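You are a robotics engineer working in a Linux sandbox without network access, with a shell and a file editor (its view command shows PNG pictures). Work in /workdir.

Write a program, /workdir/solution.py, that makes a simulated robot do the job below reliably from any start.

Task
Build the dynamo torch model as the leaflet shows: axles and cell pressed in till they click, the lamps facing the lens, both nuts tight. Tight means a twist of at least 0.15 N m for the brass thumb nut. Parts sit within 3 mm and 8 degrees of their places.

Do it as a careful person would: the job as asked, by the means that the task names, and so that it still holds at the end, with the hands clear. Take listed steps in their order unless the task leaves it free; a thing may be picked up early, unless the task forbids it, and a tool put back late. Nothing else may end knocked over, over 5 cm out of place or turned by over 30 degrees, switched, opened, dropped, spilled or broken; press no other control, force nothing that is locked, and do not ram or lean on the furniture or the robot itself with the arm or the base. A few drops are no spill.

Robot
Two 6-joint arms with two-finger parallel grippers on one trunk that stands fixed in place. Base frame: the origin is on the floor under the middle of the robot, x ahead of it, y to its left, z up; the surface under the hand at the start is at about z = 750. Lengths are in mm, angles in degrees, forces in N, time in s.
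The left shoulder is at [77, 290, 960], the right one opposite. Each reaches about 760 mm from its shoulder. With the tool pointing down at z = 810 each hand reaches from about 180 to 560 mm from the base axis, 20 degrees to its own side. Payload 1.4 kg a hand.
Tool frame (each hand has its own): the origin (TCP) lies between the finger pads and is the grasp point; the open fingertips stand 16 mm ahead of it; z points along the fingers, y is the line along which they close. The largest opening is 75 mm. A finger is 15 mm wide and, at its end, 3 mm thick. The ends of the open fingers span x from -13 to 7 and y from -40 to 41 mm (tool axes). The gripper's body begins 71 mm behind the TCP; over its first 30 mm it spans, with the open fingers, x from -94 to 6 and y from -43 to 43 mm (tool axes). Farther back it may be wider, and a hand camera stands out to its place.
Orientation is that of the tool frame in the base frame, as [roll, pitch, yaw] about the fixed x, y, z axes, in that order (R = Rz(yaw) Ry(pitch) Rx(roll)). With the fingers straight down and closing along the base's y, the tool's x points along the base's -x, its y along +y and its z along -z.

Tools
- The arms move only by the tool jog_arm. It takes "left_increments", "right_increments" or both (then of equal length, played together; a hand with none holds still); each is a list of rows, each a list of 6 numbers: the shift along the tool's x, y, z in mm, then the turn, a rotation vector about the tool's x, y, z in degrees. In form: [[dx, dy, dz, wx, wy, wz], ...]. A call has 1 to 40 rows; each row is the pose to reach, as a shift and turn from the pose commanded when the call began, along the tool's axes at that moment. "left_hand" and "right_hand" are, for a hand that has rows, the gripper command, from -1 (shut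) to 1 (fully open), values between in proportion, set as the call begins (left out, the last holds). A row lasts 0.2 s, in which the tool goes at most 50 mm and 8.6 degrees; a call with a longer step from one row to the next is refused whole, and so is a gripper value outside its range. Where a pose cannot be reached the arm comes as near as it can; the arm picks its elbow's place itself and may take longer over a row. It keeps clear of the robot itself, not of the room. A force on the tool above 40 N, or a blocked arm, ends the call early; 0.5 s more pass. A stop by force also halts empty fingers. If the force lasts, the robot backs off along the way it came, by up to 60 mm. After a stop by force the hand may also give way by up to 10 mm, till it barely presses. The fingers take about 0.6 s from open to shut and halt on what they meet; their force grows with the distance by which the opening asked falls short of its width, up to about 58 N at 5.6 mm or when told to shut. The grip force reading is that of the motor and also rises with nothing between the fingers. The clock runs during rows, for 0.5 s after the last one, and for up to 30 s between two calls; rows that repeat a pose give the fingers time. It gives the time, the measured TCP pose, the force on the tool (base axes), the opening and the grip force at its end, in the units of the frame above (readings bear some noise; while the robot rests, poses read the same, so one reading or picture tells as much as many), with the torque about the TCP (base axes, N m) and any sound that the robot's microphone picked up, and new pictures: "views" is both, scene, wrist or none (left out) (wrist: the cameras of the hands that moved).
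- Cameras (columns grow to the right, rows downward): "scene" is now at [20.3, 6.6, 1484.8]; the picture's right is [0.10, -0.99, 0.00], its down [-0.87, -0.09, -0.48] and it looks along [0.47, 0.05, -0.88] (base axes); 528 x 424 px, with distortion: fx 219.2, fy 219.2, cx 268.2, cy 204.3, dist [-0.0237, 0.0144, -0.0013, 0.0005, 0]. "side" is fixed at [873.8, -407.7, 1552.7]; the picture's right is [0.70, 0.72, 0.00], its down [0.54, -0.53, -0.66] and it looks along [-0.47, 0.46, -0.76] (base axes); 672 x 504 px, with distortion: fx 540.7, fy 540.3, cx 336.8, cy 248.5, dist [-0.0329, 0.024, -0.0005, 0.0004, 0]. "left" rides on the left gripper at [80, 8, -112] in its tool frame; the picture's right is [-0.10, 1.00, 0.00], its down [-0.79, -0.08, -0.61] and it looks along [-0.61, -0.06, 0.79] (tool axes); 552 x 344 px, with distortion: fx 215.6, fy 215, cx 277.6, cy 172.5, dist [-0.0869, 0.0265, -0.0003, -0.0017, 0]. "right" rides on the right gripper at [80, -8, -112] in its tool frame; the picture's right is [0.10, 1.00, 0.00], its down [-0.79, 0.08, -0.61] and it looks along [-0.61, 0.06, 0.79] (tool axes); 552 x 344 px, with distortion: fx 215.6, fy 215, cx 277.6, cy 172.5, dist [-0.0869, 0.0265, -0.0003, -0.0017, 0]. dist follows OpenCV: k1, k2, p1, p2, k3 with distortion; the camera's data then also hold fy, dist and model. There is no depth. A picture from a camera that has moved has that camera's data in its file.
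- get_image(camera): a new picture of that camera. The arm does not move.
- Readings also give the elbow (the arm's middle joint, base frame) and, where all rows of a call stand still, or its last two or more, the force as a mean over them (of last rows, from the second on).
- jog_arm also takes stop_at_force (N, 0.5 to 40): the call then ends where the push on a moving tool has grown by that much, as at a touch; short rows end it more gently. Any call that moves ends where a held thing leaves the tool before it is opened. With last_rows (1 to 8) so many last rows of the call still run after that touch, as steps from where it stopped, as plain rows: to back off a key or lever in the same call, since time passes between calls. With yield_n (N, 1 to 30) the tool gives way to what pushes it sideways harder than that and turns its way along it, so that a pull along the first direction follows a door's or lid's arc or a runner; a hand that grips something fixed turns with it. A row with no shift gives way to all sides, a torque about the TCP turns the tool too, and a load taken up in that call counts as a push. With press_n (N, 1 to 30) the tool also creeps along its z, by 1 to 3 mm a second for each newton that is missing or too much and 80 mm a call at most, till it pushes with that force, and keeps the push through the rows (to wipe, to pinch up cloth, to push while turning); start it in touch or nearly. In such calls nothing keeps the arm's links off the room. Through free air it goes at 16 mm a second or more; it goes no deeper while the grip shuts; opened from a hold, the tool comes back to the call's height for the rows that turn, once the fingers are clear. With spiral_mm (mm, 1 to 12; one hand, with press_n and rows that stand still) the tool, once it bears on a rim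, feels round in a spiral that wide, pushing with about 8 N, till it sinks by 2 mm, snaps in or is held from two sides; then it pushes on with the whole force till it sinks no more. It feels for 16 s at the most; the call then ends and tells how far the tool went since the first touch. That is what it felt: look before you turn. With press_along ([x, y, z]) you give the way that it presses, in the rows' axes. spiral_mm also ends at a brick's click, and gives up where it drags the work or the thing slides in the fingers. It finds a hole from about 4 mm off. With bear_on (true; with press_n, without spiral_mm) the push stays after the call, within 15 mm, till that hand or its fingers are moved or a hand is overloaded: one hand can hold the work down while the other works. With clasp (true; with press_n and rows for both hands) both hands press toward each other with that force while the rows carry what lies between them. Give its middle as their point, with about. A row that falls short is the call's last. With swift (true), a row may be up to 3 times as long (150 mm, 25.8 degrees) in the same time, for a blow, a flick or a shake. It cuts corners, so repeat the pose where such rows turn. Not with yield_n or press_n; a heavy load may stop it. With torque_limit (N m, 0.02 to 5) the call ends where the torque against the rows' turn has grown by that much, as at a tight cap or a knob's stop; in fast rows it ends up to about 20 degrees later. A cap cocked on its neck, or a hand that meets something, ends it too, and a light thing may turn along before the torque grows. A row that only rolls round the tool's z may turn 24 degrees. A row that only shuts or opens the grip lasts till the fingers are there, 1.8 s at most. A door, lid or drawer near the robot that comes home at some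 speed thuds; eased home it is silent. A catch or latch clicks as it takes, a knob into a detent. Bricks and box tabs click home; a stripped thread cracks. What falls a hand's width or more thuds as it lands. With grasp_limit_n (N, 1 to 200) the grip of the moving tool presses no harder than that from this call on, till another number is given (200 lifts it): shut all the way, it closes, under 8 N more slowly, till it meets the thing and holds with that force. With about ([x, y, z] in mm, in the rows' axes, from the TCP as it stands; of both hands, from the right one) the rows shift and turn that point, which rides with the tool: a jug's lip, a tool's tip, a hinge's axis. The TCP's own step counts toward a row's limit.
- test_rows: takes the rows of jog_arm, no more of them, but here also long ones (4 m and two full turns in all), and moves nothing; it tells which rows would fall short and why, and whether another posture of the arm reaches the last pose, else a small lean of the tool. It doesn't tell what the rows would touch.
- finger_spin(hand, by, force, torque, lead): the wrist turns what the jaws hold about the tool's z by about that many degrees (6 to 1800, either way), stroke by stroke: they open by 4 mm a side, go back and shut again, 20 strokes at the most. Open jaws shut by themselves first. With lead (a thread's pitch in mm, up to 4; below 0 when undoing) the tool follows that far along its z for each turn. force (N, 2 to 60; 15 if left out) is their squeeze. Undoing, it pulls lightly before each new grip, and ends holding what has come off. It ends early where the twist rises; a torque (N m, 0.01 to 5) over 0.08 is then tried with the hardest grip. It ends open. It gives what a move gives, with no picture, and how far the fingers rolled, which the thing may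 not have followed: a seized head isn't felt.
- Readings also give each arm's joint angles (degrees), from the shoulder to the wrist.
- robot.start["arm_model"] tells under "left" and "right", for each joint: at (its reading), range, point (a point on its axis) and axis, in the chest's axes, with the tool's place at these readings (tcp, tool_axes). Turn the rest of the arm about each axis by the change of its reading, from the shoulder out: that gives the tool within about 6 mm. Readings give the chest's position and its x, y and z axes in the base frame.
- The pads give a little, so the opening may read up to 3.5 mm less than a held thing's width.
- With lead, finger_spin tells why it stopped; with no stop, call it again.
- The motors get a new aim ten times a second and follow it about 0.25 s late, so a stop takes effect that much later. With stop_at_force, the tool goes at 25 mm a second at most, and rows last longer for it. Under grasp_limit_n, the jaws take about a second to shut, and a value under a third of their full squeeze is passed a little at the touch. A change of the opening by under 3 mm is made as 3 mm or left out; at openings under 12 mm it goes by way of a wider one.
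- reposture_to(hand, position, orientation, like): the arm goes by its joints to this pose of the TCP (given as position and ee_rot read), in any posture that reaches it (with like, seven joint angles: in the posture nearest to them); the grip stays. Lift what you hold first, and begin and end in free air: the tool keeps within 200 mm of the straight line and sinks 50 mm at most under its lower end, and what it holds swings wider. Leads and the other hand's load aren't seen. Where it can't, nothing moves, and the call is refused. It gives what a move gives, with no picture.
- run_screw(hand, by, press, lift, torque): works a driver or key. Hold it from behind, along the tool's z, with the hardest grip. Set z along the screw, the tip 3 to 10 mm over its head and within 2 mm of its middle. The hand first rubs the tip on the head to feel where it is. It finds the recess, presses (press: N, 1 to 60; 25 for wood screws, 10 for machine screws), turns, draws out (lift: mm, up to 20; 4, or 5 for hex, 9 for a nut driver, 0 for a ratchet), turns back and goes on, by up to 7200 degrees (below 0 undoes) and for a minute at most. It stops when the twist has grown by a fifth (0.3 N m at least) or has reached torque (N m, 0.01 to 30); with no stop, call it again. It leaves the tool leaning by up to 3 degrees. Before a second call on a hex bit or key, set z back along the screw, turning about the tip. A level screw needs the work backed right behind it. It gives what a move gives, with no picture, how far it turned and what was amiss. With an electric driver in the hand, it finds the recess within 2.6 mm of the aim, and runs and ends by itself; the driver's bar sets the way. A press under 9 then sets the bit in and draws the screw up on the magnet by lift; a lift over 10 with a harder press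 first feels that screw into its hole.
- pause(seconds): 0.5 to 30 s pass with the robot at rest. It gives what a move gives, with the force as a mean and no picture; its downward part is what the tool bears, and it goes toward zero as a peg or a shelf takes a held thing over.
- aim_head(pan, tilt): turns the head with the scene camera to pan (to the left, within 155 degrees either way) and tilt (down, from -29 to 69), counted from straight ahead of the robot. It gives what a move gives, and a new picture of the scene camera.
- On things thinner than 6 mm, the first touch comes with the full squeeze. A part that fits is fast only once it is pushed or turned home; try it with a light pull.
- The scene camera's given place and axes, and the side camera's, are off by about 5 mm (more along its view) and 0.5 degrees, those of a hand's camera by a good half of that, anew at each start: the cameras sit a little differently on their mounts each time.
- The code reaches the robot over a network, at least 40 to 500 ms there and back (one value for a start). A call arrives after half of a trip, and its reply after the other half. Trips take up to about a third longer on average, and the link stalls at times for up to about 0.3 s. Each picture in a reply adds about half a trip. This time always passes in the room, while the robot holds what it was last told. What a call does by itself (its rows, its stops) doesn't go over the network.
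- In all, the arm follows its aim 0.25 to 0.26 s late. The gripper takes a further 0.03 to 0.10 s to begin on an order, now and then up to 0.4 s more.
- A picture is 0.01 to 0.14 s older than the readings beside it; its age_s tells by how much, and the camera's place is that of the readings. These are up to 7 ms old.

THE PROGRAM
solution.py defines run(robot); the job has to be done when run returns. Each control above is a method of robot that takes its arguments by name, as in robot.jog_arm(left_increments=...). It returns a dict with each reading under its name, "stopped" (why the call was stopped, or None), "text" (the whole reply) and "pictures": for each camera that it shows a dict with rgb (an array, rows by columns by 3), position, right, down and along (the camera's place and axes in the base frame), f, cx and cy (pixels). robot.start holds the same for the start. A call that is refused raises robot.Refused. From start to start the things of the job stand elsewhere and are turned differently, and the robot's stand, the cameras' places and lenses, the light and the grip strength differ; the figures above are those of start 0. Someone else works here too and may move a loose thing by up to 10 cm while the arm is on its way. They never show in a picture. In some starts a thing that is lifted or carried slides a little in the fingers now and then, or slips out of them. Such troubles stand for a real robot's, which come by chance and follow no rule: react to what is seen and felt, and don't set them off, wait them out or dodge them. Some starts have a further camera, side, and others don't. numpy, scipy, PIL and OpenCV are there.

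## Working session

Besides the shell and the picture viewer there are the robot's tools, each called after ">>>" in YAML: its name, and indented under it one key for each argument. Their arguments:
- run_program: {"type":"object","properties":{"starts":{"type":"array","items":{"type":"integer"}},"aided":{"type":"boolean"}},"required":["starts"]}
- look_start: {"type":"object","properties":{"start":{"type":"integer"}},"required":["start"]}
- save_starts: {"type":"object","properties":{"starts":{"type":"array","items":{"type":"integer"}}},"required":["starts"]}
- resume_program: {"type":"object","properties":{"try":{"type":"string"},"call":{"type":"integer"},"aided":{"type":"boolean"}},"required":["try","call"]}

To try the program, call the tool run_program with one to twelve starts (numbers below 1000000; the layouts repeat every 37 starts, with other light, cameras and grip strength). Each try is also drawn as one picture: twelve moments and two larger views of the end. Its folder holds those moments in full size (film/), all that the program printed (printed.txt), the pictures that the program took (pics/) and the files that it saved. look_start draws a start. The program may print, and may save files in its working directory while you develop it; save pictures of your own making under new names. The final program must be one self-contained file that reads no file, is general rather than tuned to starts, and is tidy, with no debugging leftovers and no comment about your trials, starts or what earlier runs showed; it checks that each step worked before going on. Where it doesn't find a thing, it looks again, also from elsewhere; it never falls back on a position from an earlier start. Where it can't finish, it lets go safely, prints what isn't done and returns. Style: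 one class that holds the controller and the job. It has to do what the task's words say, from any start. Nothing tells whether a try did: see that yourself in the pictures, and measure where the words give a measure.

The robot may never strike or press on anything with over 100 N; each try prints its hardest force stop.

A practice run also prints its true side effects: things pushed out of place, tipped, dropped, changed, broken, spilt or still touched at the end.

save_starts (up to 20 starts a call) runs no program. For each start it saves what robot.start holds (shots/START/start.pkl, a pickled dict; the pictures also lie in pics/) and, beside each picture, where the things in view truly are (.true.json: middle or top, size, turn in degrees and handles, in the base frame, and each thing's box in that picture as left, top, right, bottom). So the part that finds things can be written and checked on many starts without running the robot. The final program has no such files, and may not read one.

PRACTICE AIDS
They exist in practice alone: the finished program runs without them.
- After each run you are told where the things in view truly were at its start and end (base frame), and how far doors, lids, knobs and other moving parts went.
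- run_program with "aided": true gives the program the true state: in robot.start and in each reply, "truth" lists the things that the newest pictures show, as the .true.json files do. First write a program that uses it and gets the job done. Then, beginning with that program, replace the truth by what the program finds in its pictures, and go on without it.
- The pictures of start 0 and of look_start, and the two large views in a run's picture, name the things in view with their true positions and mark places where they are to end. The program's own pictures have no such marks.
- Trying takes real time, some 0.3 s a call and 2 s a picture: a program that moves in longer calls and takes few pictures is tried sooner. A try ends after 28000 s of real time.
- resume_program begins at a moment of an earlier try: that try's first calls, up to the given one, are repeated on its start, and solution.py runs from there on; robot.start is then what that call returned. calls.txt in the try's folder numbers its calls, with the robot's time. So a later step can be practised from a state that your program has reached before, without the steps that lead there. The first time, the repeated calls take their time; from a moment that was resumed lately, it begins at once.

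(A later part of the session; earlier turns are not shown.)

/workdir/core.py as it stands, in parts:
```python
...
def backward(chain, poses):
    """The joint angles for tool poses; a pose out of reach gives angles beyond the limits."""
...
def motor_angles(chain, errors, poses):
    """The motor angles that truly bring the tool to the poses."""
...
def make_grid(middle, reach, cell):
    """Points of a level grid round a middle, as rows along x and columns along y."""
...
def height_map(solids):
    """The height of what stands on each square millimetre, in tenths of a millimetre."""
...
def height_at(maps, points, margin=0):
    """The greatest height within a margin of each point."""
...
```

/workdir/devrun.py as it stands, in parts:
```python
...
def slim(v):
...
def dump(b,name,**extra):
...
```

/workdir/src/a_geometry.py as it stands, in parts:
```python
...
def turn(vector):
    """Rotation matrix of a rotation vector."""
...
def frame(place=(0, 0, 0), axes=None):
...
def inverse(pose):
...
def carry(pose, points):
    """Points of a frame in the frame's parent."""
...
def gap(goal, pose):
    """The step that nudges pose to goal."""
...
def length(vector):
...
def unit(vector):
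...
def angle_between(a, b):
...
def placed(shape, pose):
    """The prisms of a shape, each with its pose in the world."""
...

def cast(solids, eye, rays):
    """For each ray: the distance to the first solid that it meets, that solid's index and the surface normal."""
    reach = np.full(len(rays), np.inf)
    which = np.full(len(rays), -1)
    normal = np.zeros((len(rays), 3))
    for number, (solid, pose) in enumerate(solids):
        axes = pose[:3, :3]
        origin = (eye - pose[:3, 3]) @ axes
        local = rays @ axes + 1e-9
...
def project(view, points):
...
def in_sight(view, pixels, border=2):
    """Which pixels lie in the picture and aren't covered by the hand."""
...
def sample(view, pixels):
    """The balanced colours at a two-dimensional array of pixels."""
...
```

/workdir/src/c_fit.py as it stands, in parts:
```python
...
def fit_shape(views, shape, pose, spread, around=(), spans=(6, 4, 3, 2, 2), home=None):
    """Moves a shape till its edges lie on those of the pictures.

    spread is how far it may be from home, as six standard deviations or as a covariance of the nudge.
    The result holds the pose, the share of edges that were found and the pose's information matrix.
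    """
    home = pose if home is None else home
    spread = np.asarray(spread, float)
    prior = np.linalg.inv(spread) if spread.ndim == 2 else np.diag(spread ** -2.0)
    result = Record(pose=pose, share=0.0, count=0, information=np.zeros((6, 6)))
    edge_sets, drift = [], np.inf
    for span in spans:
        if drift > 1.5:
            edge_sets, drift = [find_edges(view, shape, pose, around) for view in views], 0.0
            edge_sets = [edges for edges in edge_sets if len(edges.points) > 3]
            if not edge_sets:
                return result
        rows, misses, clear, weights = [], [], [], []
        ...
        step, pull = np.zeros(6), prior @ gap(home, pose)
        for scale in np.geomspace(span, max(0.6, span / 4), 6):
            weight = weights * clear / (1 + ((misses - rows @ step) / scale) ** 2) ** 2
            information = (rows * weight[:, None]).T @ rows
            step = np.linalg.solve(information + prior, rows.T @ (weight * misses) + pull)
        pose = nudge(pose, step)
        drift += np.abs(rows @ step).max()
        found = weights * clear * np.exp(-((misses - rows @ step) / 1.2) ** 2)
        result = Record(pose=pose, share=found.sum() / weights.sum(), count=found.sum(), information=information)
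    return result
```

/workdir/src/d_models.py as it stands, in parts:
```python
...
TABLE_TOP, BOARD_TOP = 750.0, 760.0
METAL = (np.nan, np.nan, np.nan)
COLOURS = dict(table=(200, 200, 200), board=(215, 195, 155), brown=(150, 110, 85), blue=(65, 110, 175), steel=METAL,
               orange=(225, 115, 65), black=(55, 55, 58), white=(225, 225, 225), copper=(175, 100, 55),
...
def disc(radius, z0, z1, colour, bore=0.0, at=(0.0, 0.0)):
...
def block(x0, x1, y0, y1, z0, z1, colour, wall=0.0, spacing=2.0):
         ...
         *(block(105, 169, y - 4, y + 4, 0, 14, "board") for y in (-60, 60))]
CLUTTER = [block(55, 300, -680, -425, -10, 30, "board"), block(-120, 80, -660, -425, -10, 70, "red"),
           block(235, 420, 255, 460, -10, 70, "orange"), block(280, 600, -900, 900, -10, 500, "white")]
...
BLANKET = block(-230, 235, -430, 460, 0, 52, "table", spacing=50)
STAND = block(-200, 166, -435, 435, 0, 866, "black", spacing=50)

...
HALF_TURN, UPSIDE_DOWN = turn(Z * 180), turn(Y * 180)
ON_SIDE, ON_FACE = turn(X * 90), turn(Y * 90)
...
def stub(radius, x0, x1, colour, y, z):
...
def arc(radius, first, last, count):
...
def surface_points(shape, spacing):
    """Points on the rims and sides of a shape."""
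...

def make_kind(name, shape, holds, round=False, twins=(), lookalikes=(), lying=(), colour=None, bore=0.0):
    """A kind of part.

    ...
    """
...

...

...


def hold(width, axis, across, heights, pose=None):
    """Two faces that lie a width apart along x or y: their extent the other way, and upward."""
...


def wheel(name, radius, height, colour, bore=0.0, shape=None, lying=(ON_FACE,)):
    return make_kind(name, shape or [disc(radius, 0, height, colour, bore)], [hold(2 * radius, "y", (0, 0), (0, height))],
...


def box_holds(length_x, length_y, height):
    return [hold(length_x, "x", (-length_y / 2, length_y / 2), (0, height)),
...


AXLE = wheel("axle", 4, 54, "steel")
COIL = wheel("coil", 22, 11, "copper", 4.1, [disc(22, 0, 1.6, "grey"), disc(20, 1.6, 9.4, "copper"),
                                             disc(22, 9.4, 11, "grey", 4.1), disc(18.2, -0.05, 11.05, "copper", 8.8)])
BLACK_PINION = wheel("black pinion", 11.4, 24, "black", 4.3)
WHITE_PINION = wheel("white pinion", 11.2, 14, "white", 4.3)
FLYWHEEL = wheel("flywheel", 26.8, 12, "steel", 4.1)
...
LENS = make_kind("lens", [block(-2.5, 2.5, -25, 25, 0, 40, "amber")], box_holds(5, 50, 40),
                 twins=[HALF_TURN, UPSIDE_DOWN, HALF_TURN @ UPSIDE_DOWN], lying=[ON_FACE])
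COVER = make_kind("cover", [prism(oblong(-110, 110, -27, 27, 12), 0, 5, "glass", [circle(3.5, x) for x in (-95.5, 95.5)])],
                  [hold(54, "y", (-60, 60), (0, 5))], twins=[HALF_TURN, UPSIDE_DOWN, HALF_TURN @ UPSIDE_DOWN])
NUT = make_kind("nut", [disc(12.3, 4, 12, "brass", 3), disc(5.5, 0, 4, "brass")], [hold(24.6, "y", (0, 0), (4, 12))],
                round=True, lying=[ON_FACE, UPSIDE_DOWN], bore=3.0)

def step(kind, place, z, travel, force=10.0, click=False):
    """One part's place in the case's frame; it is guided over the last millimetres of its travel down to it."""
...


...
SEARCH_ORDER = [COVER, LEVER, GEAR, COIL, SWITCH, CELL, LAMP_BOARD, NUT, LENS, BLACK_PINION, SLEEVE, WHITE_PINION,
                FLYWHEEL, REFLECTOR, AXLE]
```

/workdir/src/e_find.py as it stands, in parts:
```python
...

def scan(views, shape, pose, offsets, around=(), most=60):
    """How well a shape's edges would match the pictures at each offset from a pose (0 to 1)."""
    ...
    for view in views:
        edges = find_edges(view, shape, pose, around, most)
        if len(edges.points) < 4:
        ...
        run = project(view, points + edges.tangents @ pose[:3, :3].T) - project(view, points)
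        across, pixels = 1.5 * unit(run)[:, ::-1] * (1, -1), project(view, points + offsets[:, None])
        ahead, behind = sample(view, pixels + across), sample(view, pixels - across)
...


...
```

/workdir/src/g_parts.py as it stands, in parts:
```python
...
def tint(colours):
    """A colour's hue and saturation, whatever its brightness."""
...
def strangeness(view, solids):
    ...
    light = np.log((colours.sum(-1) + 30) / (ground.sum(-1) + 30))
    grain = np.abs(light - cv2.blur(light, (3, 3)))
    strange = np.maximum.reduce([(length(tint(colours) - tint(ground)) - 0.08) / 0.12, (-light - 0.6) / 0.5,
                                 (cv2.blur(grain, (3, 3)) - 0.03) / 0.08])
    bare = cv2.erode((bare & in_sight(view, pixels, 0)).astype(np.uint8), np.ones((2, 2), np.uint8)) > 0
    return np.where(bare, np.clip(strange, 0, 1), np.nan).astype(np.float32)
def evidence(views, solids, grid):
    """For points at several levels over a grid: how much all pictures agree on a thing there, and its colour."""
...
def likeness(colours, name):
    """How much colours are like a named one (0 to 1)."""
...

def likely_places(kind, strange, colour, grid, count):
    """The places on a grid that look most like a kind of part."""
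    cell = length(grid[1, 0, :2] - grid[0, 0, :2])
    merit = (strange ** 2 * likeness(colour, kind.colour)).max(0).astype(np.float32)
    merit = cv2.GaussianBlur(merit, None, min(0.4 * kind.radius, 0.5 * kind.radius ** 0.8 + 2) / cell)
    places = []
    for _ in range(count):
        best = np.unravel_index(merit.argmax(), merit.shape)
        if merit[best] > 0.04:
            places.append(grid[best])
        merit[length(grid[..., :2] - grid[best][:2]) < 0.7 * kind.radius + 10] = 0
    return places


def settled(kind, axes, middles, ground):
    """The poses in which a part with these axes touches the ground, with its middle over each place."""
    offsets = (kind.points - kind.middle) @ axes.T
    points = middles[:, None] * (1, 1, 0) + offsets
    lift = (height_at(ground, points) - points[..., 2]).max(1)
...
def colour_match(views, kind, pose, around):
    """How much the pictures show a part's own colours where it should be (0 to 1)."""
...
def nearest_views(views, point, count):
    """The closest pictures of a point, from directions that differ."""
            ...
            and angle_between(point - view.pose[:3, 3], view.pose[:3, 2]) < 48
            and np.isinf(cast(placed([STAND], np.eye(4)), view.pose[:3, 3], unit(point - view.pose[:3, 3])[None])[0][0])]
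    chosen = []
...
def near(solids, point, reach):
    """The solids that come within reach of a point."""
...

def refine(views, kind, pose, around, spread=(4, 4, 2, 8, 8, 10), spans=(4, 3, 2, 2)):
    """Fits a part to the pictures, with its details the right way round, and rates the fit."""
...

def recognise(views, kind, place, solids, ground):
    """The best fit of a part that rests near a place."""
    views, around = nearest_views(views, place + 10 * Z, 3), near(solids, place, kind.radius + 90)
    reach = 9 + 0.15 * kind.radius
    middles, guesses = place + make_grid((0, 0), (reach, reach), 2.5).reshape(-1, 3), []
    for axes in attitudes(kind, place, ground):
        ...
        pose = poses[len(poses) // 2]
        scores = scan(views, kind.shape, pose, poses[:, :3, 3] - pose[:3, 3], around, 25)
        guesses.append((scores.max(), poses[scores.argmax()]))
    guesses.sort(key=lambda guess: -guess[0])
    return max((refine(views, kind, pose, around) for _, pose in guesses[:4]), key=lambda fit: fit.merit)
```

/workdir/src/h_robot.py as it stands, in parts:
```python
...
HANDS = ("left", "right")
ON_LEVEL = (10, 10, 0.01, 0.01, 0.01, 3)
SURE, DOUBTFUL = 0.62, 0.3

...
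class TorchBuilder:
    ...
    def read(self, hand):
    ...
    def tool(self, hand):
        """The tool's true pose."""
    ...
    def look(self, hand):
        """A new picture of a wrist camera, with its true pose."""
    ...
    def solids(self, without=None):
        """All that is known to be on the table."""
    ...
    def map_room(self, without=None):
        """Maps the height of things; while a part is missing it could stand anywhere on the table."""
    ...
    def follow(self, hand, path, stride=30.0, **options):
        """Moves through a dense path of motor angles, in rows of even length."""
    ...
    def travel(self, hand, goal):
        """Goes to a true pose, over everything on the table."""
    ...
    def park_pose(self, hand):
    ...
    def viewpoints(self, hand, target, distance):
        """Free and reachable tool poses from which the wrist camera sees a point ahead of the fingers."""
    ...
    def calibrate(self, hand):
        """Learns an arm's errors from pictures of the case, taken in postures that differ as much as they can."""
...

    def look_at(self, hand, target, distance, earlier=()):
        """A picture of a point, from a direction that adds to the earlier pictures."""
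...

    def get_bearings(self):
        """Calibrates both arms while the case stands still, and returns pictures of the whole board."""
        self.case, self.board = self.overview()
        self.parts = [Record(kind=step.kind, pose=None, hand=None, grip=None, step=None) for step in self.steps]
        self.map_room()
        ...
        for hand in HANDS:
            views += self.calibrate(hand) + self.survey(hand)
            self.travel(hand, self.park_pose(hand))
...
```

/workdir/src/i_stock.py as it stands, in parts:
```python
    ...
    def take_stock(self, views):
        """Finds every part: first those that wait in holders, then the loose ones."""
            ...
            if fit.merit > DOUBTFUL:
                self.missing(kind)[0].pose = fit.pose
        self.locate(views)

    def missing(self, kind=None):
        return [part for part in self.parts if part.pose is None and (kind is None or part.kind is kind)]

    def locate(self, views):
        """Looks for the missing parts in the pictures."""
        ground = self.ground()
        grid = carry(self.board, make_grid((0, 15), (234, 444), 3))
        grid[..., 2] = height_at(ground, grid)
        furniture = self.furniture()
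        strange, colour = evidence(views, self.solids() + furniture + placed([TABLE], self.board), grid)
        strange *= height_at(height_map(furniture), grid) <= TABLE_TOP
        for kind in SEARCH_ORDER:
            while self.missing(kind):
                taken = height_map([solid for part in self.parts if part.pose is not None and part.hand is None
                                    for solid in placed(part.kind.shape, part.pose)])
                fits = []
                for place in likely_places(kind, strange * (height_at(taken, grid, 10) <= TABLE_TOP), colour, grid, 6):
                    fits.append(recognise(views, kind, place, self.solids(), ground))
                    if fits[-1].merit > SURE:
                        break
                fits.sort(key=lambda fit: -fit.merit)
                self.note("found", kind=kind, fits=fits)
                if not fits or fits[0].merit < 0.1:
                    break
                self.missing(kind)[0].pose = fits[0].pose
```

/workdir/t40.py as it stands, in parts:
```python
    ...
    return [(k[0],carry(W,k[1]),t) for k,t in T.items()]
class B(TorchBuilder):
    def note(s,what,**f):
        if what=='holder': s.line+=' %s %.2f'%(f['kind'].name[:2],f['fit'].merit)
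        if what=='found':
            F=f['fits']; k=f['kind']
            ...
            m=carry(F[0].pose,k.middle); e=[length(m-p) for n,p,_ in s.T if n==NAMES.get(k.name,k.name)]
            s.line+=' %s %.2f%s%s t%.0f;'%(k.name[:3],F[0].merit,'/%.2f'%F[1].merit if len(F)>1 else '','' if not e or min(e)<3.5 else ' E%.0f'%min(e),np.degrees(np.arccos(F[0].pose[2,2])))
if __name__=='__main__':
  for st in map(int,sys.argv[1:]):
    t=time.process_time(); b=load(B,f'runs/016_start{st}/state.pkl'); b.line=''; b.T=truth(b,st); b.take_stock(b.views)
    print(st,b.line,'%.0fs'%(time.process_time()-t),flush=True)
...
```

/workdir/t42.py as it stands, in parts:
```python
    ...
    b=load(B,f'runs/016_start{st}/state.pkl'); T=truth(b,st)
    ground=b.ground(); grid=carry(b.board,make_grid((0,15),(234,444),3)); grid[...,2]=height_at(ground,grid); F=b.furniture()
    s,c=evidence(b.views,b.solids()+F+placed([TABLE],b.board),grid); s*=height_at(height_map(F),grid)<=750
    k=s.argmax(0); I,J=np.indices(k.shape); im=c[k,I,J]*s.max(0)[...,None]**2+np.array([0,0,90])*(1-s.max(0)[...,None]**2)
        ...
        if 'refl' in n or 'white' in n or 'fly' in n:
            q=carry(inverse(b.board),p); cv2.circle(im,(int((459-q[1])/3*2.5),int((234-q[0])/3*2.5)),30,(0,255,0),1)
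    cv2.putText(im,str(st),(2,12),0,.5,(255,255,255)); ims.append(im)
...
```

```bash
cd /workdir && python - <<'EOF'
def sub(f,a,b,n=1):
    s=open(f).read(); assert s.count(a)>=1,(f,a); open(f,'w').write(s.replace(a,b))
def between(f,a,b,new):
    s=open(f).read(); i=s.index(a); j=s.index(b,i) if b else len(s); open(f,'w').write(s[:i]+new+s[j:])
open('ed.py','w').write('''def sub(f,a,b):
    f='/workdir/src/'+f; s=open(f).read(); assert s.count(a)==1,(f,a,s.count(a)); open(f,'w').write(s.replace(a,b))
def between(f,a,b,new):
    f='/workdir/src/'+f; s=open(f).read(); i=s.index(a); j=s.index(b,i) if b else len(s); open(f,'w').write(s[:i]+new+s[j:])
''')
from ed import *
f='d_models.py'
sub(f,'blue=(65, 110, 175)','blue=(76, 119, 179)'); sub(f,'brown=(150, 110, 85)','brown=(144, 112, 86)')
between(f,'CLUTTER =','BLANKET','''CLUTTER = [block(70, 300, -680, -433, -10, 16, "board"), block(-110, 90, -660, -455, -10, 50, "red"),
           block(235, 420, 255, 460, -10, 70, "orange"), block(280, 600, -900, 900, -10, 500, "white")]
TABLE = block(-205, 235, -445, 460, -30, -10, "table", spacing=6)
''')
sub(f,'STAND = block(-200, 166, -435, 435, 0, 866,','STAND = block(-200, 166, -435, 435, 805, 866,')
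between(f,'def make_kind','def hold','''def make_kind(name, shape, holds, round=False, twins=(), lookalikes=(), marks=(), lying=(), colour=None, bore=0.0,
              clarity=0.75):
    """A kind of part.

    holds are the places where it can be pinched. twins are the turns that leave it the same, lookalikes those that
    only its marks tell apart, and lying those that bring it to its other ways of resting. clarity is the share of
    its edges that good pictures show.
    """
    points = surface_points(shape, 4 if len(shape[0].rim) < 150 else 8)
    middle = (points.min(0) + points.max(0)) / 2

    def about_middle(turns):
        return [frame(middle - axes @ middle, axes) for axes in (np.eye(3), *turns)]

    return Record(name=name, shape=shape, holds=holds, round=round, points=points, middle=middle, marks=marks,
                  height=points[:, 2].max(), radius=length(points - middle).max(), twins=about_middle(twins),
                  lookalikes=about_middle(lookalikes), attitudes=[np.eye(3), *lying], colour=colour or shape[0].colour,
                  bore=bore, clarity=clarity, grips=None)


def spot_mark(pose, inner, outer, contrast):
    """A round spot on the face whose normal is the pose's z: a ring within it differs from a ring round it."""
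    rings = np.vstack([arc(radius, 0, 330, 12) for radius in (inner, outer)])
    return Record(points=carry(pose, np.c_[rings, np.zeros(24)]), weights=np.repeat([1, -1], 12) / 12,
                  normal=pose[:3, 2], contrast=contrast)


def rib_mark(pose, halves, period, contrast):
    """Ribs that run along y on the face whose normal is the pose's z."""
    x, y = (values.ravel() for values in np.meshgrid(*(np.linspace(-half, half, 4 * half + 1) for half in halves)))
    wave = np.exp(2j * np.pi * x / period) * np.cos(0.5 * np.pi * x / halves[0])
    return Record(points=carry(pose, np.c_[x, y, 0 * x]), weights=2 * (wave - wave.mean()) / np.abs(wave).sum(),
                  normal=pose[:3, 2], contrast=contrast)


''')
between(f,'def wheel','def box_holds','''def wheel(name, radius, height, colour, bore=0.0, shape=None, clarity=0.75):
    return make_kind(name, shape or [disc(radius, 0, height, colour, bore)], [hold(2 * radius, "y", (0, 0), (0, height))],
                     round=True, twins=[UPSIDE_DOWN], lying=[ON_FACE], colour=colour, bore=bore, clarity=clarity)


''')
sub(f,'''AXLE = wheel("axle", 4, 54, "steel")''','''AXLE = wheel("axle", 4, 54, "steel", clarity=0.62)''')
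sub(f,'24, "black", 4.3)','24, "black", 4.3, clarity=0.55)'); sub(f,'14, "white", 4.3)','14, "white", 4.3, clarity=0.6)')
between(f,'GEAR = ','LENS = ','''GEAR = make_kind("yellow gear", [disc(42.5, 0, 8.3, "yellow"), disc(11.1, 8.3, 19, "yellow", 4.1)],
                 [hold(22, "y", (0, 0), (8.3, 19))], round=True, bore=4.1, clarity=0.5)
SWITCH = make_kind("switch", [block(-12, 12, -7, 7, 0, 20.3, "red")], box_holds(24, 14, 20), twins=[HALF_TURN],
                   lookalikes=[UPSIDE_DOWN], marks=[rib_mark(frame((0, 0, 20.3)), (10, 4), 4.2, 0.012)],
                   lying=[ON_SIDE, ON_FACE])
CELL = make_kind("cell", [disc(10.8, 0, 23.5, "green"), disc(7, 23.5, 24.5, "silver")],
                 [hold(22, "y", (0, 0), (0, 23.5))], round=True, lookalikes=[UPSIDE_DOWN],
                 marks=[spot_mark(frame((0, 0, 24)), 3.5, 9, 0.17)], lying=[ON_FACE])
LAMP_BOARD = make_kind("lamp board", [block(-4.9, 4.9, -25, 25, 0, 11.7, "black"),
                                      block(-1.5, 1.5, -25, 25, 11.7, 40, "green"),
                                      *(stub(3.9, 1.5, 11, "white", y, 24.7) for y in (-15, 0, 15))],
                       [hold(50, "y", (-1.5, 1.5), (0, 40))], lying=[ON_FACE, ON_FACE.T], colour="green", clarity=0.6)
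REFLECTOR = make_kind("reflector", [block(-10, 10, -25, 25, 0, 36, "steel")], box_holds(20, 50, 36),
                      lookalikes=[HALF_TURN, UPSIDE_DOWN, HALF_TURN @ UPSIDE_DOWN], lying=[ON_FACE],
                      marks=[spot_mark(frame((10 * side, y, 24.4), turn(Y * 90 * side)), inner, outer, 0.2)
                             for side, inner, outer in ((1, 4.8, 7.8), (-1, 1.2, 5)) for y in (-15, 0, 15)])
''')
sub(f,'HALF_TURN @ UPSIDE_DOWN], lying=[ON_FACE])\nCOVER','HALF_TURN @ UPSIDE_DOWN], lying=[ON_FACE], clarity=0.62)\nCOVER')
sub(f,'twins=[HALF_TURN, UPSIDE_DOWN, HALF_TURN @ UPSIDE_DOWN])\n','twins=[HALF_TURN, UPSIDE_DOWN, HALF_TURN @ UPSIDE_DOWN],\n                  clarity=0.62)\n')
between(f,'NUT = ','def step','''NUT = make_kind("nut", [disc(12, 6, 15, "brass", 3), disc(5.5, 0, 6, "brass", 3)], [hold(24, "y", (0, 0), (6, 15))],
                round=True, lying=[turn(Y * 42), ON_FACE, UPSIDE_DOWN], bore=3.0, clarity=0.68)


''')
f='c_fit.py'
sub(f,'''    The result holds the pose, the share of edges that were found and the pose's information matrix.''','''    The result holds the pose, the share of edges that were found, and that share in the weakest direction.''')
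sub(f,'share=0.0, count=0, information=np.zeros((6, 6)))','share=0.0, weakest=0.0, count=0)')
sub(f,'''        result = Record(pose=pose, share=found.sum() / weights.sum(), count=found.sum(), information=information)
''','''        share, shifts = found.sum() / weights.sum(), rows[:, :3]
        shown, due = ((shifts.T * w) @ shifts + 0.03 * w @ length(shifts) ** 2 * np.eye(3) for w in (found, weights))
        result = Record(pose=pose, share=share, weakest=np.linalg.eigvals(np.linalg.solve(due, shown)).real.min(),
                        count=found.sum())
''')
f='a_geometry.py'
sub(f,'''def cast(solids''','''def rebased(shape, pose):
    """The same shape in a frame in which its own has this pose."""
    return [Record(**{**vars(solid), "pose": pose @ solid.pose}) for solid in shape]


def blocked(solid, pose, eyes, points, margin):
    """For each eye and each point: whether the box round a solid, grown by a margin, lies between them."""
    start, end = carry(inverse(pose), eyes)[:, None], carry(inverse(pose), points)
    a, b = ((side - start) / (end - start + 1e-9) for side in (solid.low - margin, solid.high + margin))
    return np.maximum(np.minimum(a, b).max(-1), 0) < np.minimum(np.maximum(a, b).min(-1), 1)


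def cast(solids''')
f='g_parts.py'
sub(f,'''    strange = np.maximum.reduce([(length(tint(colours) - tint(ground)) - 0.08) / 0.12, (-light - 0.6) / 0.5,
                                 (cv2.blur(grain, (3, 3)) - 0.03) / 0.08])''','''    hue = length(tint(colours) - tint(ground)) - np.maximum(0.08, 0.4 * length(tint(ground)))
    strange = np.maximum.reduce([hue / 0.12, (-light - 0.6) / 0.5, (cv2.blur(grain, (3, 3)) - 0.03) / 0.08])''')
sub(f,'''            and np.isinf(cast(placed([STAND], np.eye(4)), view.pose[:3, 3], unit(point - view.pose[:3, 3])[None])[0][0])]''','''            and not blocked(STAND, np.eye(4), view.pose[None, :3, 3], point[None], 3).any()]''')
between(f,'def refine','def recognise','''def mark_evidence(views, kind, pose, around):
    """How surely the pictures show a part's marks where they should be (above 0), or their absence (below 0)."""
    total = 0.0
    for view in views:
        eye = view.pose[:3, 3]
        for mark in kind.marks:
            points = carry(pose, mark.points)
            sight, pixels = points - eye, project(view, points)
            facing = -unit(sight.mean(0)) @ pose[:3, :3] @ mark.normal
            if facing < 0.25 or not in_sight(view, pixels).all():
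                continue
            if (cast(around, eye, unit(sight))[0] < length(sight) - 1).mean() < 0.1:
                contrast = np.sqrt((np.abs(mark.weights @ np.log(sample(view, pixels[None])[0] + 15)) ** 2).mean())
                weight = min(1, 2.5 * (facing - 0.2)) * min(1, 240 / length(sight[0])) ** 3
                total += weight * np.clip(1.5 * (contrast / mark.contrast - 1), -1, 1)
    return total


def refine(views, kind, pose, around, spread=(4, 4, 2, 8, 8, 10), spans=(4, 3, 2, 2)):
    """Fits a part to the pictures and rates the fit; good pictures of the right part give a merit of about 1."""
    middle = frame(kind.middle)
    fit = fit_shape(views, rebased(kind.shape, inverse(middle)), pose @ middle, spread, around, spans)
    fit.pose = fit.pose @ inverse(middle)
    match = colour_match(views, kind, fit.pose, around)
    fit.merit = (fit.share + 2 * fit.weakest) / 2.8 / kind.clarity * min(1, match / 0.55) * min(1, fit.count / 40)
    return fit


def rested(kind, pose, ground):
    """The pose in which a part would lie flat on the ground, if it is near to one."""
    up, middle = pose[2, :3], carry(pose, kind.middle)
    ups = np.array([side * axes[2] for axes in kind.attitudes for side in (1, -1)[:len(kind.twins + kind.lookalikes) - 1]])
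    if kind.round:
        ups = np.c_[length(ups[:, :2])[:, None] * unit(up[:2]), ups[:, 2]]
    tilts = np.cross(ups @ pose[:3, :3].T, Z)
    best = np.argmax(ups @ up)
    level = settled(kind, turn(unit(tilts[best]) * angle_between(ups[best], up)) @ pose[:3, :3], middle[None], ground)[0]
    floating = carry(level, kind.points)[:, 2].min() - height_at(ground, middle) > 1
    if angle_between(ups[best], up) < 14 and abs(carry(level, kind.middle)[2] - middle[2]) < 4.5 and not floating:
        return level


def measure(views, kind, pose, around, ground):
    """The fit of a part, lying flat if the pictures allow it, and the way round that its marks show."""
    fit = refine(views, kind, pose, around)
    level = rested(kind, fit.pose, ground)
    flat_fit = level is not None and refine(views, kind, level, around, (3, 3, 0.01, 0.01, 0.01, 8), (3, 2, 2))
    if flat_fit and flat_fit.merit > 0.85 * fit.merit:
        fit = flat_fit
    fit.level = fit is flat_fit
    ways = sorted(((mark_evidence(views, kind, fit.pose @ other, around) + 0.2 * (fit.pose @ other)[2, 2], k)
                   for k, other in enumerate(kind.lookalikes)), reverse=True)
    fit.pose, fit.lead = fit.pose @ kind.lookalikes[ways[0][1]], ways[0][0] - ways[1][0] if kind.marks else np.inf
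    return fit


''')
sub(f,'''    return max((refine(views, kind, pose, around) for _, pose in guesses[:4]), key=lambda fit: fit.merit)''','''    return max((measure(views, kind, pose, around, ground) for _, pose in guesses[:4]), key=lambda fit: fit.merit)''')
sub(f,"middle, 3), near","middle, 3), near") if False else None
f='h_robot.py'
sub(f,'SURE, DOUBTFUL = 0.62, 0.3','SURE, DOUBTFUL = 0.8, 0.45')
between(f,'    def look_at','    def get_bearings','''    def look_at(self, hand, target, distance, earlier=(), faces=None, around=()):
        """A picture of a point, from a direction that adds to the earlier pictures and shows one of the faces."""
        arm = self.arms[hand]
        poses = self.viewpoints(hand, target, distance)
        eyes = poses[:, :3] @ arm.mount[:, 3]
        free = ~blocked(*self.furniture()[-1], eyes, target[None], 12)[:, 0]
        if not free.any():
            return None
        poses, sights = poses[free], unit(eyes[free] - target)
        moves = np.abs(motor_angles(arm.chain, arm.errors, poses) - self.angles(hand)).max(1)
        merit = -0.5 * np.abs(np.degrees(np.arccos(sights[:, 2])) - 35) - 0.1 * moves
        merit -= 40 * np.isfinite(cast(around, target, sights)[0])
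        if earlier:
            known = unit(np.array([view.pose[:3, 3] for view in earlier]) - target)
            merit += np.minimum(np.degrees(np.arccos(np.clip(sights @ known.T, -1, 1))).min(1), 50)
        if faces is not None:
            merit += 60 * np.minimum(np.abs(sights @ faces), 0.7)
        self.travel(hand, poses[merit.argmax()])
        return self.look(hand)

    def survey(self, hand, spots):
        """Pictures that show each of the spots from several directions, as far as the arm can."""
        arm, views, targets = self.arms[hand], [self.look(hand)], []
        for spot in spots:
            if not targets or length(np.array(targets) - spot).min() > 100:
                targets.append(spot)
        poses = np.vstack([self.viewpoints(hand, target, 250)[::2] for target in targets])
        angles, cameras = motor_angles(arm.chain, arm.errors, poses), poses @ arm.mount
        sights = spots - cameras[:, None, :3, 3]
        local, lens = sights @ cameras[:, :3, :3], Record(**{**vars(views[0]), "pose": np.eye(4)})
        worth = (in_sight(lens, project(lens, local), 25) & (unit(local)[..., 2] > 0.72) & (unit(sights)[..., 2] < -0.65)
                 & ~blocked(*self.furniture()[-1], cameras[:, :3, 3], spots, 8)) * np.minimum(270 / length(sights), 1) ** 3
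        need, sights = np.where(worth.sum(0) > 0, 3.0, 0), unit(sights)
        while len(poses) and len(views) < 20:
            gain = np.minimum(worth, need) @ need
            best = np.argmax(gain / (1 + np.abs(angles - self.angles(hand)).max(1) / 200))
            if gain[best] < 2 + len(spots) / 30:
                break
            self.travel(hand, poses[best])
            views.append(self.look(hand))
            need = np.maximum(need - worth[best], 0)
            worth = worth * np.where(worth[best] > 0.3, np.minimum(length(sights - sights[best]) / 0.5, 1), 1)
        return views

    def spots(self, hand):
        """Places where a part could lie, on a hand's side of the table."""
        grid = carry(self.board, make_grid((15, 8), (210, 437), 35).reshape(-1, 3))
        grid = grid[(carry(inverse(self.board), grid)[:, 1] * self.arms[hand].side > -20)]
        return np.c_[grid[:, :2], height_at(self.ground(), grid) + 8]

''')
sub(f,'self.calibrate(hand) + self.survey(hand)','self.calibrate(hand) + self.survey(hand, self.spots(hand))')
between('i_stock.py','    def locate',None,'''    def locate(self, views):
        """Looks for the missing parts in the pictures, and takes a closer look at what is in doubt."""
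        ground, furniture = self.ground(), self.furniture()
        grid = carry(self.board, make_grid((15, 8), (219, 450), 3))
        grid[..., 2] = height_at(ground, grid)
        strange, colour = evidence(views, self.solids() + furniture + placed([TABLE], self.board), grid)
        strange *= height_at(height_map(furniture[:-1]), grid) <= TABLE_TOP
        for kind in SEARCH_ORDER:
            for part in self.missing(kind):
                taken = height_map([solid for other in self.parts if other.pose is not None and other.hand is None
                                    for solid in placed(other.kind.shape, other.pose)])
                fits = []
                for place in likely_places(kind, strange * (height_at(taken, grid, 9) <= TABLE_TOP), colour, grid, 6):
                    fits.append(recognise(views, kind, place, self.solids(), ground))
                    if fits[-1].merit > SURE:
                        break
                fits.sort(key=lambda fit: -fit.merit)
                self.note("found", kind=kind, fits=fits)
                for fit in fits[:3]:
                    if 0.2 < fit.merit <= SURE:
                        fit = self.inspect(kind, fit.pose)
                    if fit.merit > DOUBTFUL:
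                        part.pose, part.plain = fit.pose, fit.level and fit.lead > 1
                        break

    def inspect(self, kind, pose, part=None):
        """The fit of a part in close pictures, taken by the nearer hand."""
        middle, views = carry(pose, kind.middle), []
        hand = min(HANDS, key=lambda h: length(self.arms[h].chain.points[0] - middle))
        around = near(self.solids(part), middle, kind.radius + 90)
        self.make_way(hand)
        for _ in range(3):
            faces = pose[:3, :3] @ kind.marks[0].normal if kind.marks else None
            for distance in (195, 230, 270, 320):
                view = self.look_at(hand, middle, distance, views, faces, around)
                if view is not None:
                    views.append(view)
                    break
        ground = self.ground()
        fit = measure(views, kind, pose, around, ground)
        if fit.merit < SURE:
            place = np.r_[middle[:2], height_at(ground, middle)]
            fit = max(fit, recognise(views, kind, place, around, ground), key=lambda f: f.merit)
        self.note("inspected", kind=kind, fit=fit, views=views, around=around)
        return fit

    def make_way(self, hand):
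        """Parks the other arm."""
        for other in HANDS:
            if other != hand and length(gap(self.park_pose(other), self.tool(other))[:3]) > 30:
                self.travel(other, self.park_pose(other))

''')
sub('i_stock.py','''                self.missing(kind)[0].pose = fit.pose
        self.locate(views)
''','''                self.missing(kind)[0].pose = fit.pose
        self.map_room()
        self.locate(views)
        self.map_room()
        for part in self.parts:
            if part.pose is not None and not part.plain:
                part.pose = self.inspect(part.kind, part.pose, part).pose
''')
sub('h_robot.py','pose=None, hand=None, grip=None, step=None)','pose=None, hand=None, grip=None, step=None, plain=True)\n                     ')
EOF
cat > solution.py <<'EOF'
import os; os.environ['OPENBLAS_NUM_THREADS']='1'
exec(open('/workdir/devrun.py').read())
class B(TorchBuilder):
    def note(s,what,**f):
        if what=='found': LOG('found',f['kind'].name,[round(x.merit,2) for x in f['fits']],f['fits'] and desc(f['kind'],f['fits'][0]))
        if what=='inspected':
            LOG('  inspected',f['kind'].name,desc(f['kind'],f['fit'])); s.log.append((f['kind'].name,f['fit'],[slim(v) for v in f['views']]))
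def run(robot):
    b=B(robot); b.log=[]
    for hand, arm in b.arms.items(): b.follow(hand, np.linspace(b.angles(hand), backward(arm.chain, b.park_pose(hand)), 40))
    views=b.get_bearings(); LOG(len(views),'views')
    dump(b,'state.pkl',views=[slim(v) for v in views])
    b.take_stock(views)
    dump(b,'stock.pkl',views=[slim(v) for v in views],shots=b.log); print([p.kind.name for p in b.missing()],'cpu %.0f'%time.process_time())
EOF
cat >> devrun.py <<'EOF'
def LOG(*a):
    with open('log.txt','a') as f: print(*a,file=f)
def desc(k,f): return 'm%.2f %s t%.0f %s%s'%(f.merit,carry(f.pose,k.middle).round(),np.degrees(np.arccos(np.clip(f.pose[2,2],-1,1))),'flat' if getattr(f,'level',0) else '','' if not np.isfinite(getattr(f,'lead',np.inf)) else ' lead %.1f'%f.lead)
EOF
python - <<'EOF'
import re
s=open('/workdir/t40.py').read()
s=s.replace("class B(TorchBuilder):\n","class B(TorchBuilder):\n    def inspect(s,kind,pose,part=None):\n        m=carry(pose,kind.middle); return measure(nearest_views(s.views,m,3),kind,pose,near(s.solids(part),m,120),s.ground())\n")
s=s.replace("b.take_stock(b.views)","[setattr(p,'plain',True) for p in b.parts]; b.take_stock(b.views)")
s=s.replace("np.degrees(np.arccos(F[0].pose[2,2])))","np.degrees(np.arccos(np.clip(F[0].pose[2,2],-1,1))))+(' L%.1f;'%F[0].lead if k.marks else '')")
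open('/workdir/t40.py','w').write(s)
EOF
(python t40.py 0 2 3 > o1.txt 2>&1 & python t40.py 16 25 31 > o2.txt 2>&1; wait; cat o1.txt o2.txt)
```

```text
0  ax 0.93 ax 1.15 ax 0.91 le 0.94 co 1.11 lev 0.85 t0; yel 1.32 t0; coi 0.85 t0; swi 0.83 t3; L2.1; cel 0.78/0.39 t90; L0.1; lam 0.72/0.48 t0; nut 0.91 t0; nut 0.79/0.68 t0; bla 0.86 t0; sle 0.95 t88; sle 1.16/0.41 t0; whi 0.94 t0; fly 1.20 t0; ref 0.93 t91; L5.4; 26s
2  ax 0.95 ax 1.28 ax 1.12 le 1.03 co 1.09 lev 0.71/0.15 t0; yel 0.84 t0; coi 0.66/0.20 t0; swi 0.80/0.24 t0; L2.5; cel 0.67/0.29 t0; L1.5; lam 0.84 t0; nut 0.85 t0; nut 0.71/0.45 t25; bla 0.75/0.29 t5; sle 0.29/0.27 E281 t90; sle 0.29/0.27 E281 t90; whi 0.67/0.32 t0; fly 1.10/0.31 t1; ref 0.99 t0; L3.7; 34s
3  ax 0.92 ax 1.05 ax 0.98 le 0.94 co 0.98 lev 0.68/0.19 t0; yel 0.76/0.27 t0; coi 0.90 t0; swi 0.81 E4 t2; L2.2; cel 0.81 t0; L3.0; lam 0.84 t0; nut 0.97 t0; nut 0.98/0.69 t8; bla 0.92 E5 t89; sle 0.40/0.39 E327 t97; sle 0.40/0.39 E327 t97; whi 0.67/0.20 t0; fly 0.97 t2; ref 0.47/0.45 E313 t90; L2.0; 27s
16  ax 1.10 ax 1.11 ax 1.01 le 1.07 co 0.70 lev 0.82 t0; yel 1.09 t0; coi 0.88 t0; swi 0.95 t90; L0.6; cel 0.92 t0; L2.7; lam 0.75/0.24 t0; nut 0.86 t10; nut 0.67/0.58 t66; bla 0.82 E4 t85; sle 0.95 t0; sle 0.91 t0; whi 0.97/0.22 t0; fly 0.92 t1; ref 0.63/0.39 t0; L0.0; 27s
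25  ax 0.93 ax 1.09 ax 0.91 le 0.88 co 1.06 lev 0.24/0.18 E11 t180; yel 0.72/0.26 t0; coi 0.91/0.11 t0; swi 0.79/0.32 E4 t0; L2.8; cel 0.94 t2; L2.8; lam 0.36/0.26 E8 t0; nut 0.98 t0; nut 0.85 t5; bla 0.99 t90; sle 0.26/0.26 E302 t90; sle 0.26/0.26 E302 t90; whi 0.86/0.44 t0; fly 1.20 t0; ref 0.42/0.42 E586 t4; L1.2; 34s
31  ax 1.00 ax 1.05 ax 0.84 le 0.60 co 0.82 lev 0.53/0.14 t0; yel 1.02 t0; coi 0.97 t0; swi 0.81 t80; L1.4; cel 0.89 t4; L2.3; lam 0.78/0.18 t0; nut 0.89/0.65 t8; nut 0.65/0.52 t45; bla 0.84 t96; sle 0.97 t1; sle 0.84 t0; whi 0.27/0.24 E126 t94; fly 0.94 t0; ref 0.87 t14; L1.6; 33s
```

```bash
cd /workdir && sed -i 's/s\*=height_at(height_map(F),grid)<=750/s*=height_at(height_map(F[:-1]),grid)<=750/; s/(0,15),(234,444)/(15,8),(219,450)/; s/(459-q\[1\])/(458-q[1])/' t42.py && python t42.py 2 25
```

```text
(no output)
```

View /workdir/v/m.png

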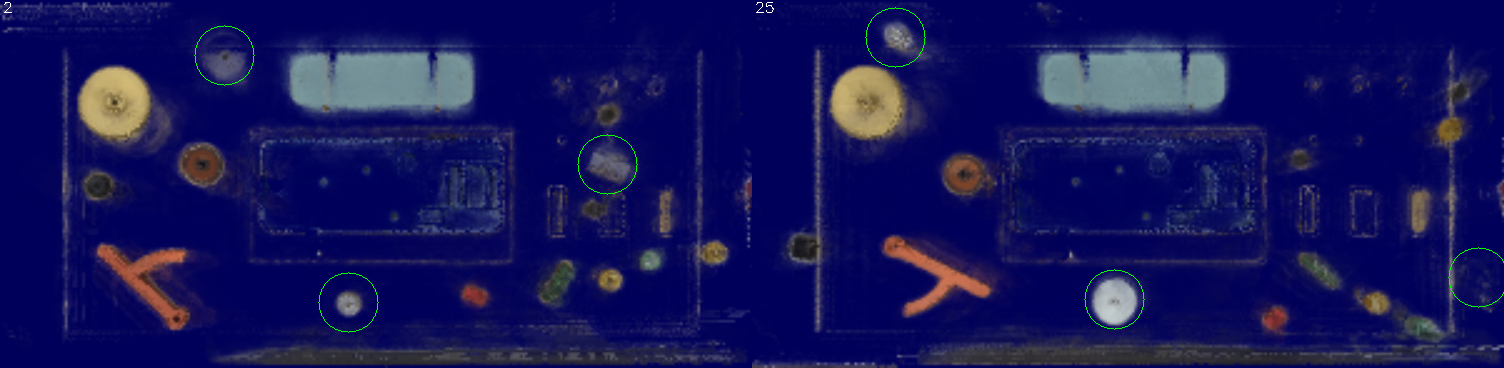

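```bash
cd /workdir && python - <<'EOF'
from ed import *
f='g_parts.py'
between(f,'def likely_places','def settled','''def likely_places(kind, strange, colour, grid, count):
    """The places on a grid that look most like a kind of part; long streaks are edges and shadows."""
    cell = length(grid[1, 0, :2] - grid[0, 0, :2])
    merit = (strange ** 2 * likeness(colour, kind.colour)).max(0).astype(np.float32)
    streak, smooth = int((2 * kind.radius + 25) / cell), cv2.GaussianBlur(merit, None, 0.8)
    merit = smooth - np.maximum(*(cv2.morphologyEx(smooth, cv2.MORPH_OPEN, np.ones(size, np.uint8))
                                  for size in ((1, streak), (streak, 1))))
    merit = cv2.GaussianBlur(merit, None, min(0.4 * kind.radius, 0.5 * kind.radius ** 0.8 + 2) / cell)
    places = []
    for _ in range(count):
        best = np.unravel_index(merit.argmax(), merit.shape)
        if merit[best] > 0.004:
            places.append(grid[best])
        merit[length(grid[..., :2] - grid[best][:2]) < 0.7 * kind.radius + 10] = 0
    return places


''')
sub(f,'''    grain = np.abs(light - cv2.blur(light, (3, 3)))
''','''    grain = cv2.morphologyEx(light, cv2.MORPH_GRADIENT, np.ones((3, 3), np.uint8))
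''')
sub(f,'(cv2.blur(grain, (3, 3)) - 0.03) / 0.08]','np.minimum((grain - 0.08) / 0.2, 0.8)]')
sub(f,'np.ones((2, 2), np.uint8)) > 0','np.ones((3, 3), np.uint8)) > 0')
sub(f,'''    reach = 9 + 0.15 * kind.radius
    middles, guesses = place + make_grid((0, 0), (reach, reach), 2.5).reshape(-1, 3), []''','''    middles, guesses = place + make_grid((0, 0), [7 + 0.4 * kind.radius] * 2, 2 + kind.radius / 25).reshape(-1, 3), []''')
sub(f,'pose[:3, 3], around, 25)','pose[:3, 3], around, 1.2 + kind.radius / 25)')
sub(f,'''    fit = refine(views, kind, pose, around)
''','''    fit = refine(views, kind, pose, around, spans=(6, 4, 3, 2, 2)[kind.radius < 50:])
''')
f='e_find.py'
sub(f,'around=(), most=60):','around, span):'); sub(f,'around, most)','around, 25)'); sub(f,'1.5 * unit(run)','span * unit(run)')
EOF
(python t40.py 0 2 3 > o1.txt 2>&1 & python t40.py 16 25 31 > o2.txt 2>&1; wait; cat o1.txt o2.txt | sed 's/ ax .* lev/ lev/')
```

```text
Traceback (most recent call last):
  File "/workdir/t40.py", line 21, in <module>
    t=time.process_time(); b=load(B,f'runs/016_start{st}/state.pkl'); b.line=''; b.T=truth(b,st); [setattr(p,'plain',True) for p in b.parts]; b.take_stock(b.views)
                                                                                                                                              ~~~~~~~~~~~~^^^^^^^^^
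  File "/workdir/core.py", line 1476, in take_stock
    self.locate(views)
    ~~~~~~~~~~~^^^^^^^
  File "/workdir/core.py", line 1498, in locate
    fits.append(recognise(views, kind, place, self.solids(), ground))
                ~~~~~~~~~^^^^^^^^^^^^^^^^^^^^^^^^^^^^^^^^^^^^^^^^^^^
  File "/workdir/core.py", line 1084, in recognise
    return max((measure(views, kind, pose, around, ground) for _, pose in guesses[:4]), key=lambda fit: fit.merit)
  File "/workdir/core.py", line 1084, in <genexpr>
    return max((measure(views, kind, pose, around, ground) for _, pose in guesses[:4]), key=lambda fit: fit.merit)
                ~~~~~~~^^^^^^^^^^^^^^^^^^^^^^^^^^^^^^^^^^^
  File "/workdir/core.py", line 1062, in measure
    fit = refine(views, kind, pose, around, spans=(6, 4, 3, 2, 2)[kind.radius < 50:])
                                                  ~~~~~~~~~~~~~~~^^^^^^^^^^^^^^^^^^^
TypeError: slice indices must be integers or None or have an __index__ method
Traceback (most recent call last):
  File "/workdir/t40.py", line 21, in <module>
    t=time.process_time(); b=load(B,f'runs/016_start{st}/state.pkl'); b.line=''; b.T=truth(b,st); [setattr(p,'plain',True) for p in b.parts]; b.take_stock(b.views)
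                                                                                                                                              ~~~~~~~~~~~~^^^^^^^^^
  File "/workdir/core.py", line 1476, in take_stock
    self.locate(views)
    ~~~~~~~~~~~^^^^^^^
  File "/workdir/core.py", line 1498, in locate
    fits.append(recognise(views, kind, place, self.solids(), ground))
                ~~~~~~~~~^^^^^^^^^^^^^^^^^^^^^^^^^^^^^^^^^^^^^^^^^^^
  File "/workdir/core.py", line 1084, in recognise
    return max((measure(views, kind, pose, around, ground) for _, pose in guesses[:4]), key=lambda fit: fit.merit)
  File "/workdir/core.py", line 1084, in <genexpr>
    return max((measure(views, kind, pose, around, ground) for _, pose in guesses[:4]), key=lambda fit: fit.merit)
                ~~~~~~~^^^^^^^^^^^^^^^^^^^^^^^^^^^^^^^^^^^
  File "/workdir/core.py", line 1062, in measure
    fit = refine(views, kind, pose, around, spans=(6, 4, 3, 2, 2)[kind.radius < 50:])
                                                  ~~~~~~~~~~~~~~~^^^^^^^^^^^^^^^^^^^
TypeError: slice indices must be integers or None or have an __index__ method
```

```bash
cd /workdir && python - <<'EOF'
from ed import *
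sub('g_parts.py','spans=(6, 4, 3, 2, 2)[kind.radius < 50:])','spans=(4, 3, 2, 2) if kind.radius < 50 else (6, 4, 3, 2, 2))')
EOF
(python t40.py 0 2 3 > o1.txt 2>&1 & python t40.py 16 25 31 > o2.txt 2>&1; wait; cat o1.txt o2.txt | sed 's/ ax .* lev/ lev/'); python t42.py 3 25 31 29
```

```text
0  lev 0.85 t0; yel 1.32 t0; coi 0.85 t0; swi 0.81 t3; L2.0; cel 0.85/0.79 t90; L0.1; lam 0.72/0.25 t0; nut 0.91 t0; nut 0.79/0.65 t0; bla 0.90 t0; sle 1.16/0.48 t0; sle 0.97/0.48 t90; whi 0.91 t0; fly 1.18 t0; ref 0.93/0.46 t91; L4.8; 25s
2  lev 0.71/0.69 t0; yel 0.84 t0; coi 0.67/0.66 t0; swi 0.80/0.39 t0; L2.5; cel 0.67/0.23 t0; L1.5; lam 0.84 t0; nut 0.85/0.73 t0; nut 0.73/0.73 t22; bla 0.72/0.61 t8; sle 1.00 t0; sle 0.66/0.24 t0; whi 0.67/0.33 t0; fly 1.10/0.28 t2; ref 0.99 t0; L3.7; 33s
3  lev 0.68/0.66 t0; yel 0.77/0.76 t0; coi 0.72/0.70 t0; swi 0.81 E4 t2; L2.2; cel 0.81 t0; L3.0; lam 0.84 t0; nut 0.98 t0; nut 1.09/0.76 t8; bla 0.94 E5 t88; sle 0.81 t0; sle 1.07 t0; whi 0.70/0.41 t0; fly 0.97 t2; ref 0.92/0.56 t90; L14.1; 24s
16  lev 0.82 t0; yel 1.09 t0; coi 0.88 t0; swi 0.95 t90; L0.6; cel 0.93 t0; L2.7; lam 0.76/0.17 t0; nut 0.72/0.67 t42; nut 0.67/0.62 t46; bla 0.88 t96; sle 0.94 t0; sle 0.91 t0; whi 0.97/0.22 t0; fly 0.92 t1; ref 0.75/0.63 t0; L1.5; 30s
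25  lev 0.68/0.68 t2; yel 0.84 t0; coi 0.89 t0; swi 0.79/0.34 E4 t0; L2.8; cel 0.94 t1; L2.8; lam 0.57/0.28 E6 t1; nut 0.99 t0; nut 0.87 t4; bla 0.97 E5 t90; sle 0.78/0.74 E4 t0; sle 0.74/0.23 E4 t0; whi 0.87 t0; fly 1.20 t0; ref 1.02/0.50 E7 t90; L11.0; 34s
31  lev 0.53/0.38 t0; yel 0.99 t0; coi 0.97 t0; swi 0.85 t80; L1.4; cel 0.89 t4; L2.2; lam 0.77/0.51 t0; nut 0.89/0.57 t8; nut 0.67/0.58 t31; bla 0.88 t7; sle 0.81 t0; sle 0.96 t1; whi 0.82 E4 t95; fly 0.94 t0; ref 0.87 t14; L1.6; 27s
```

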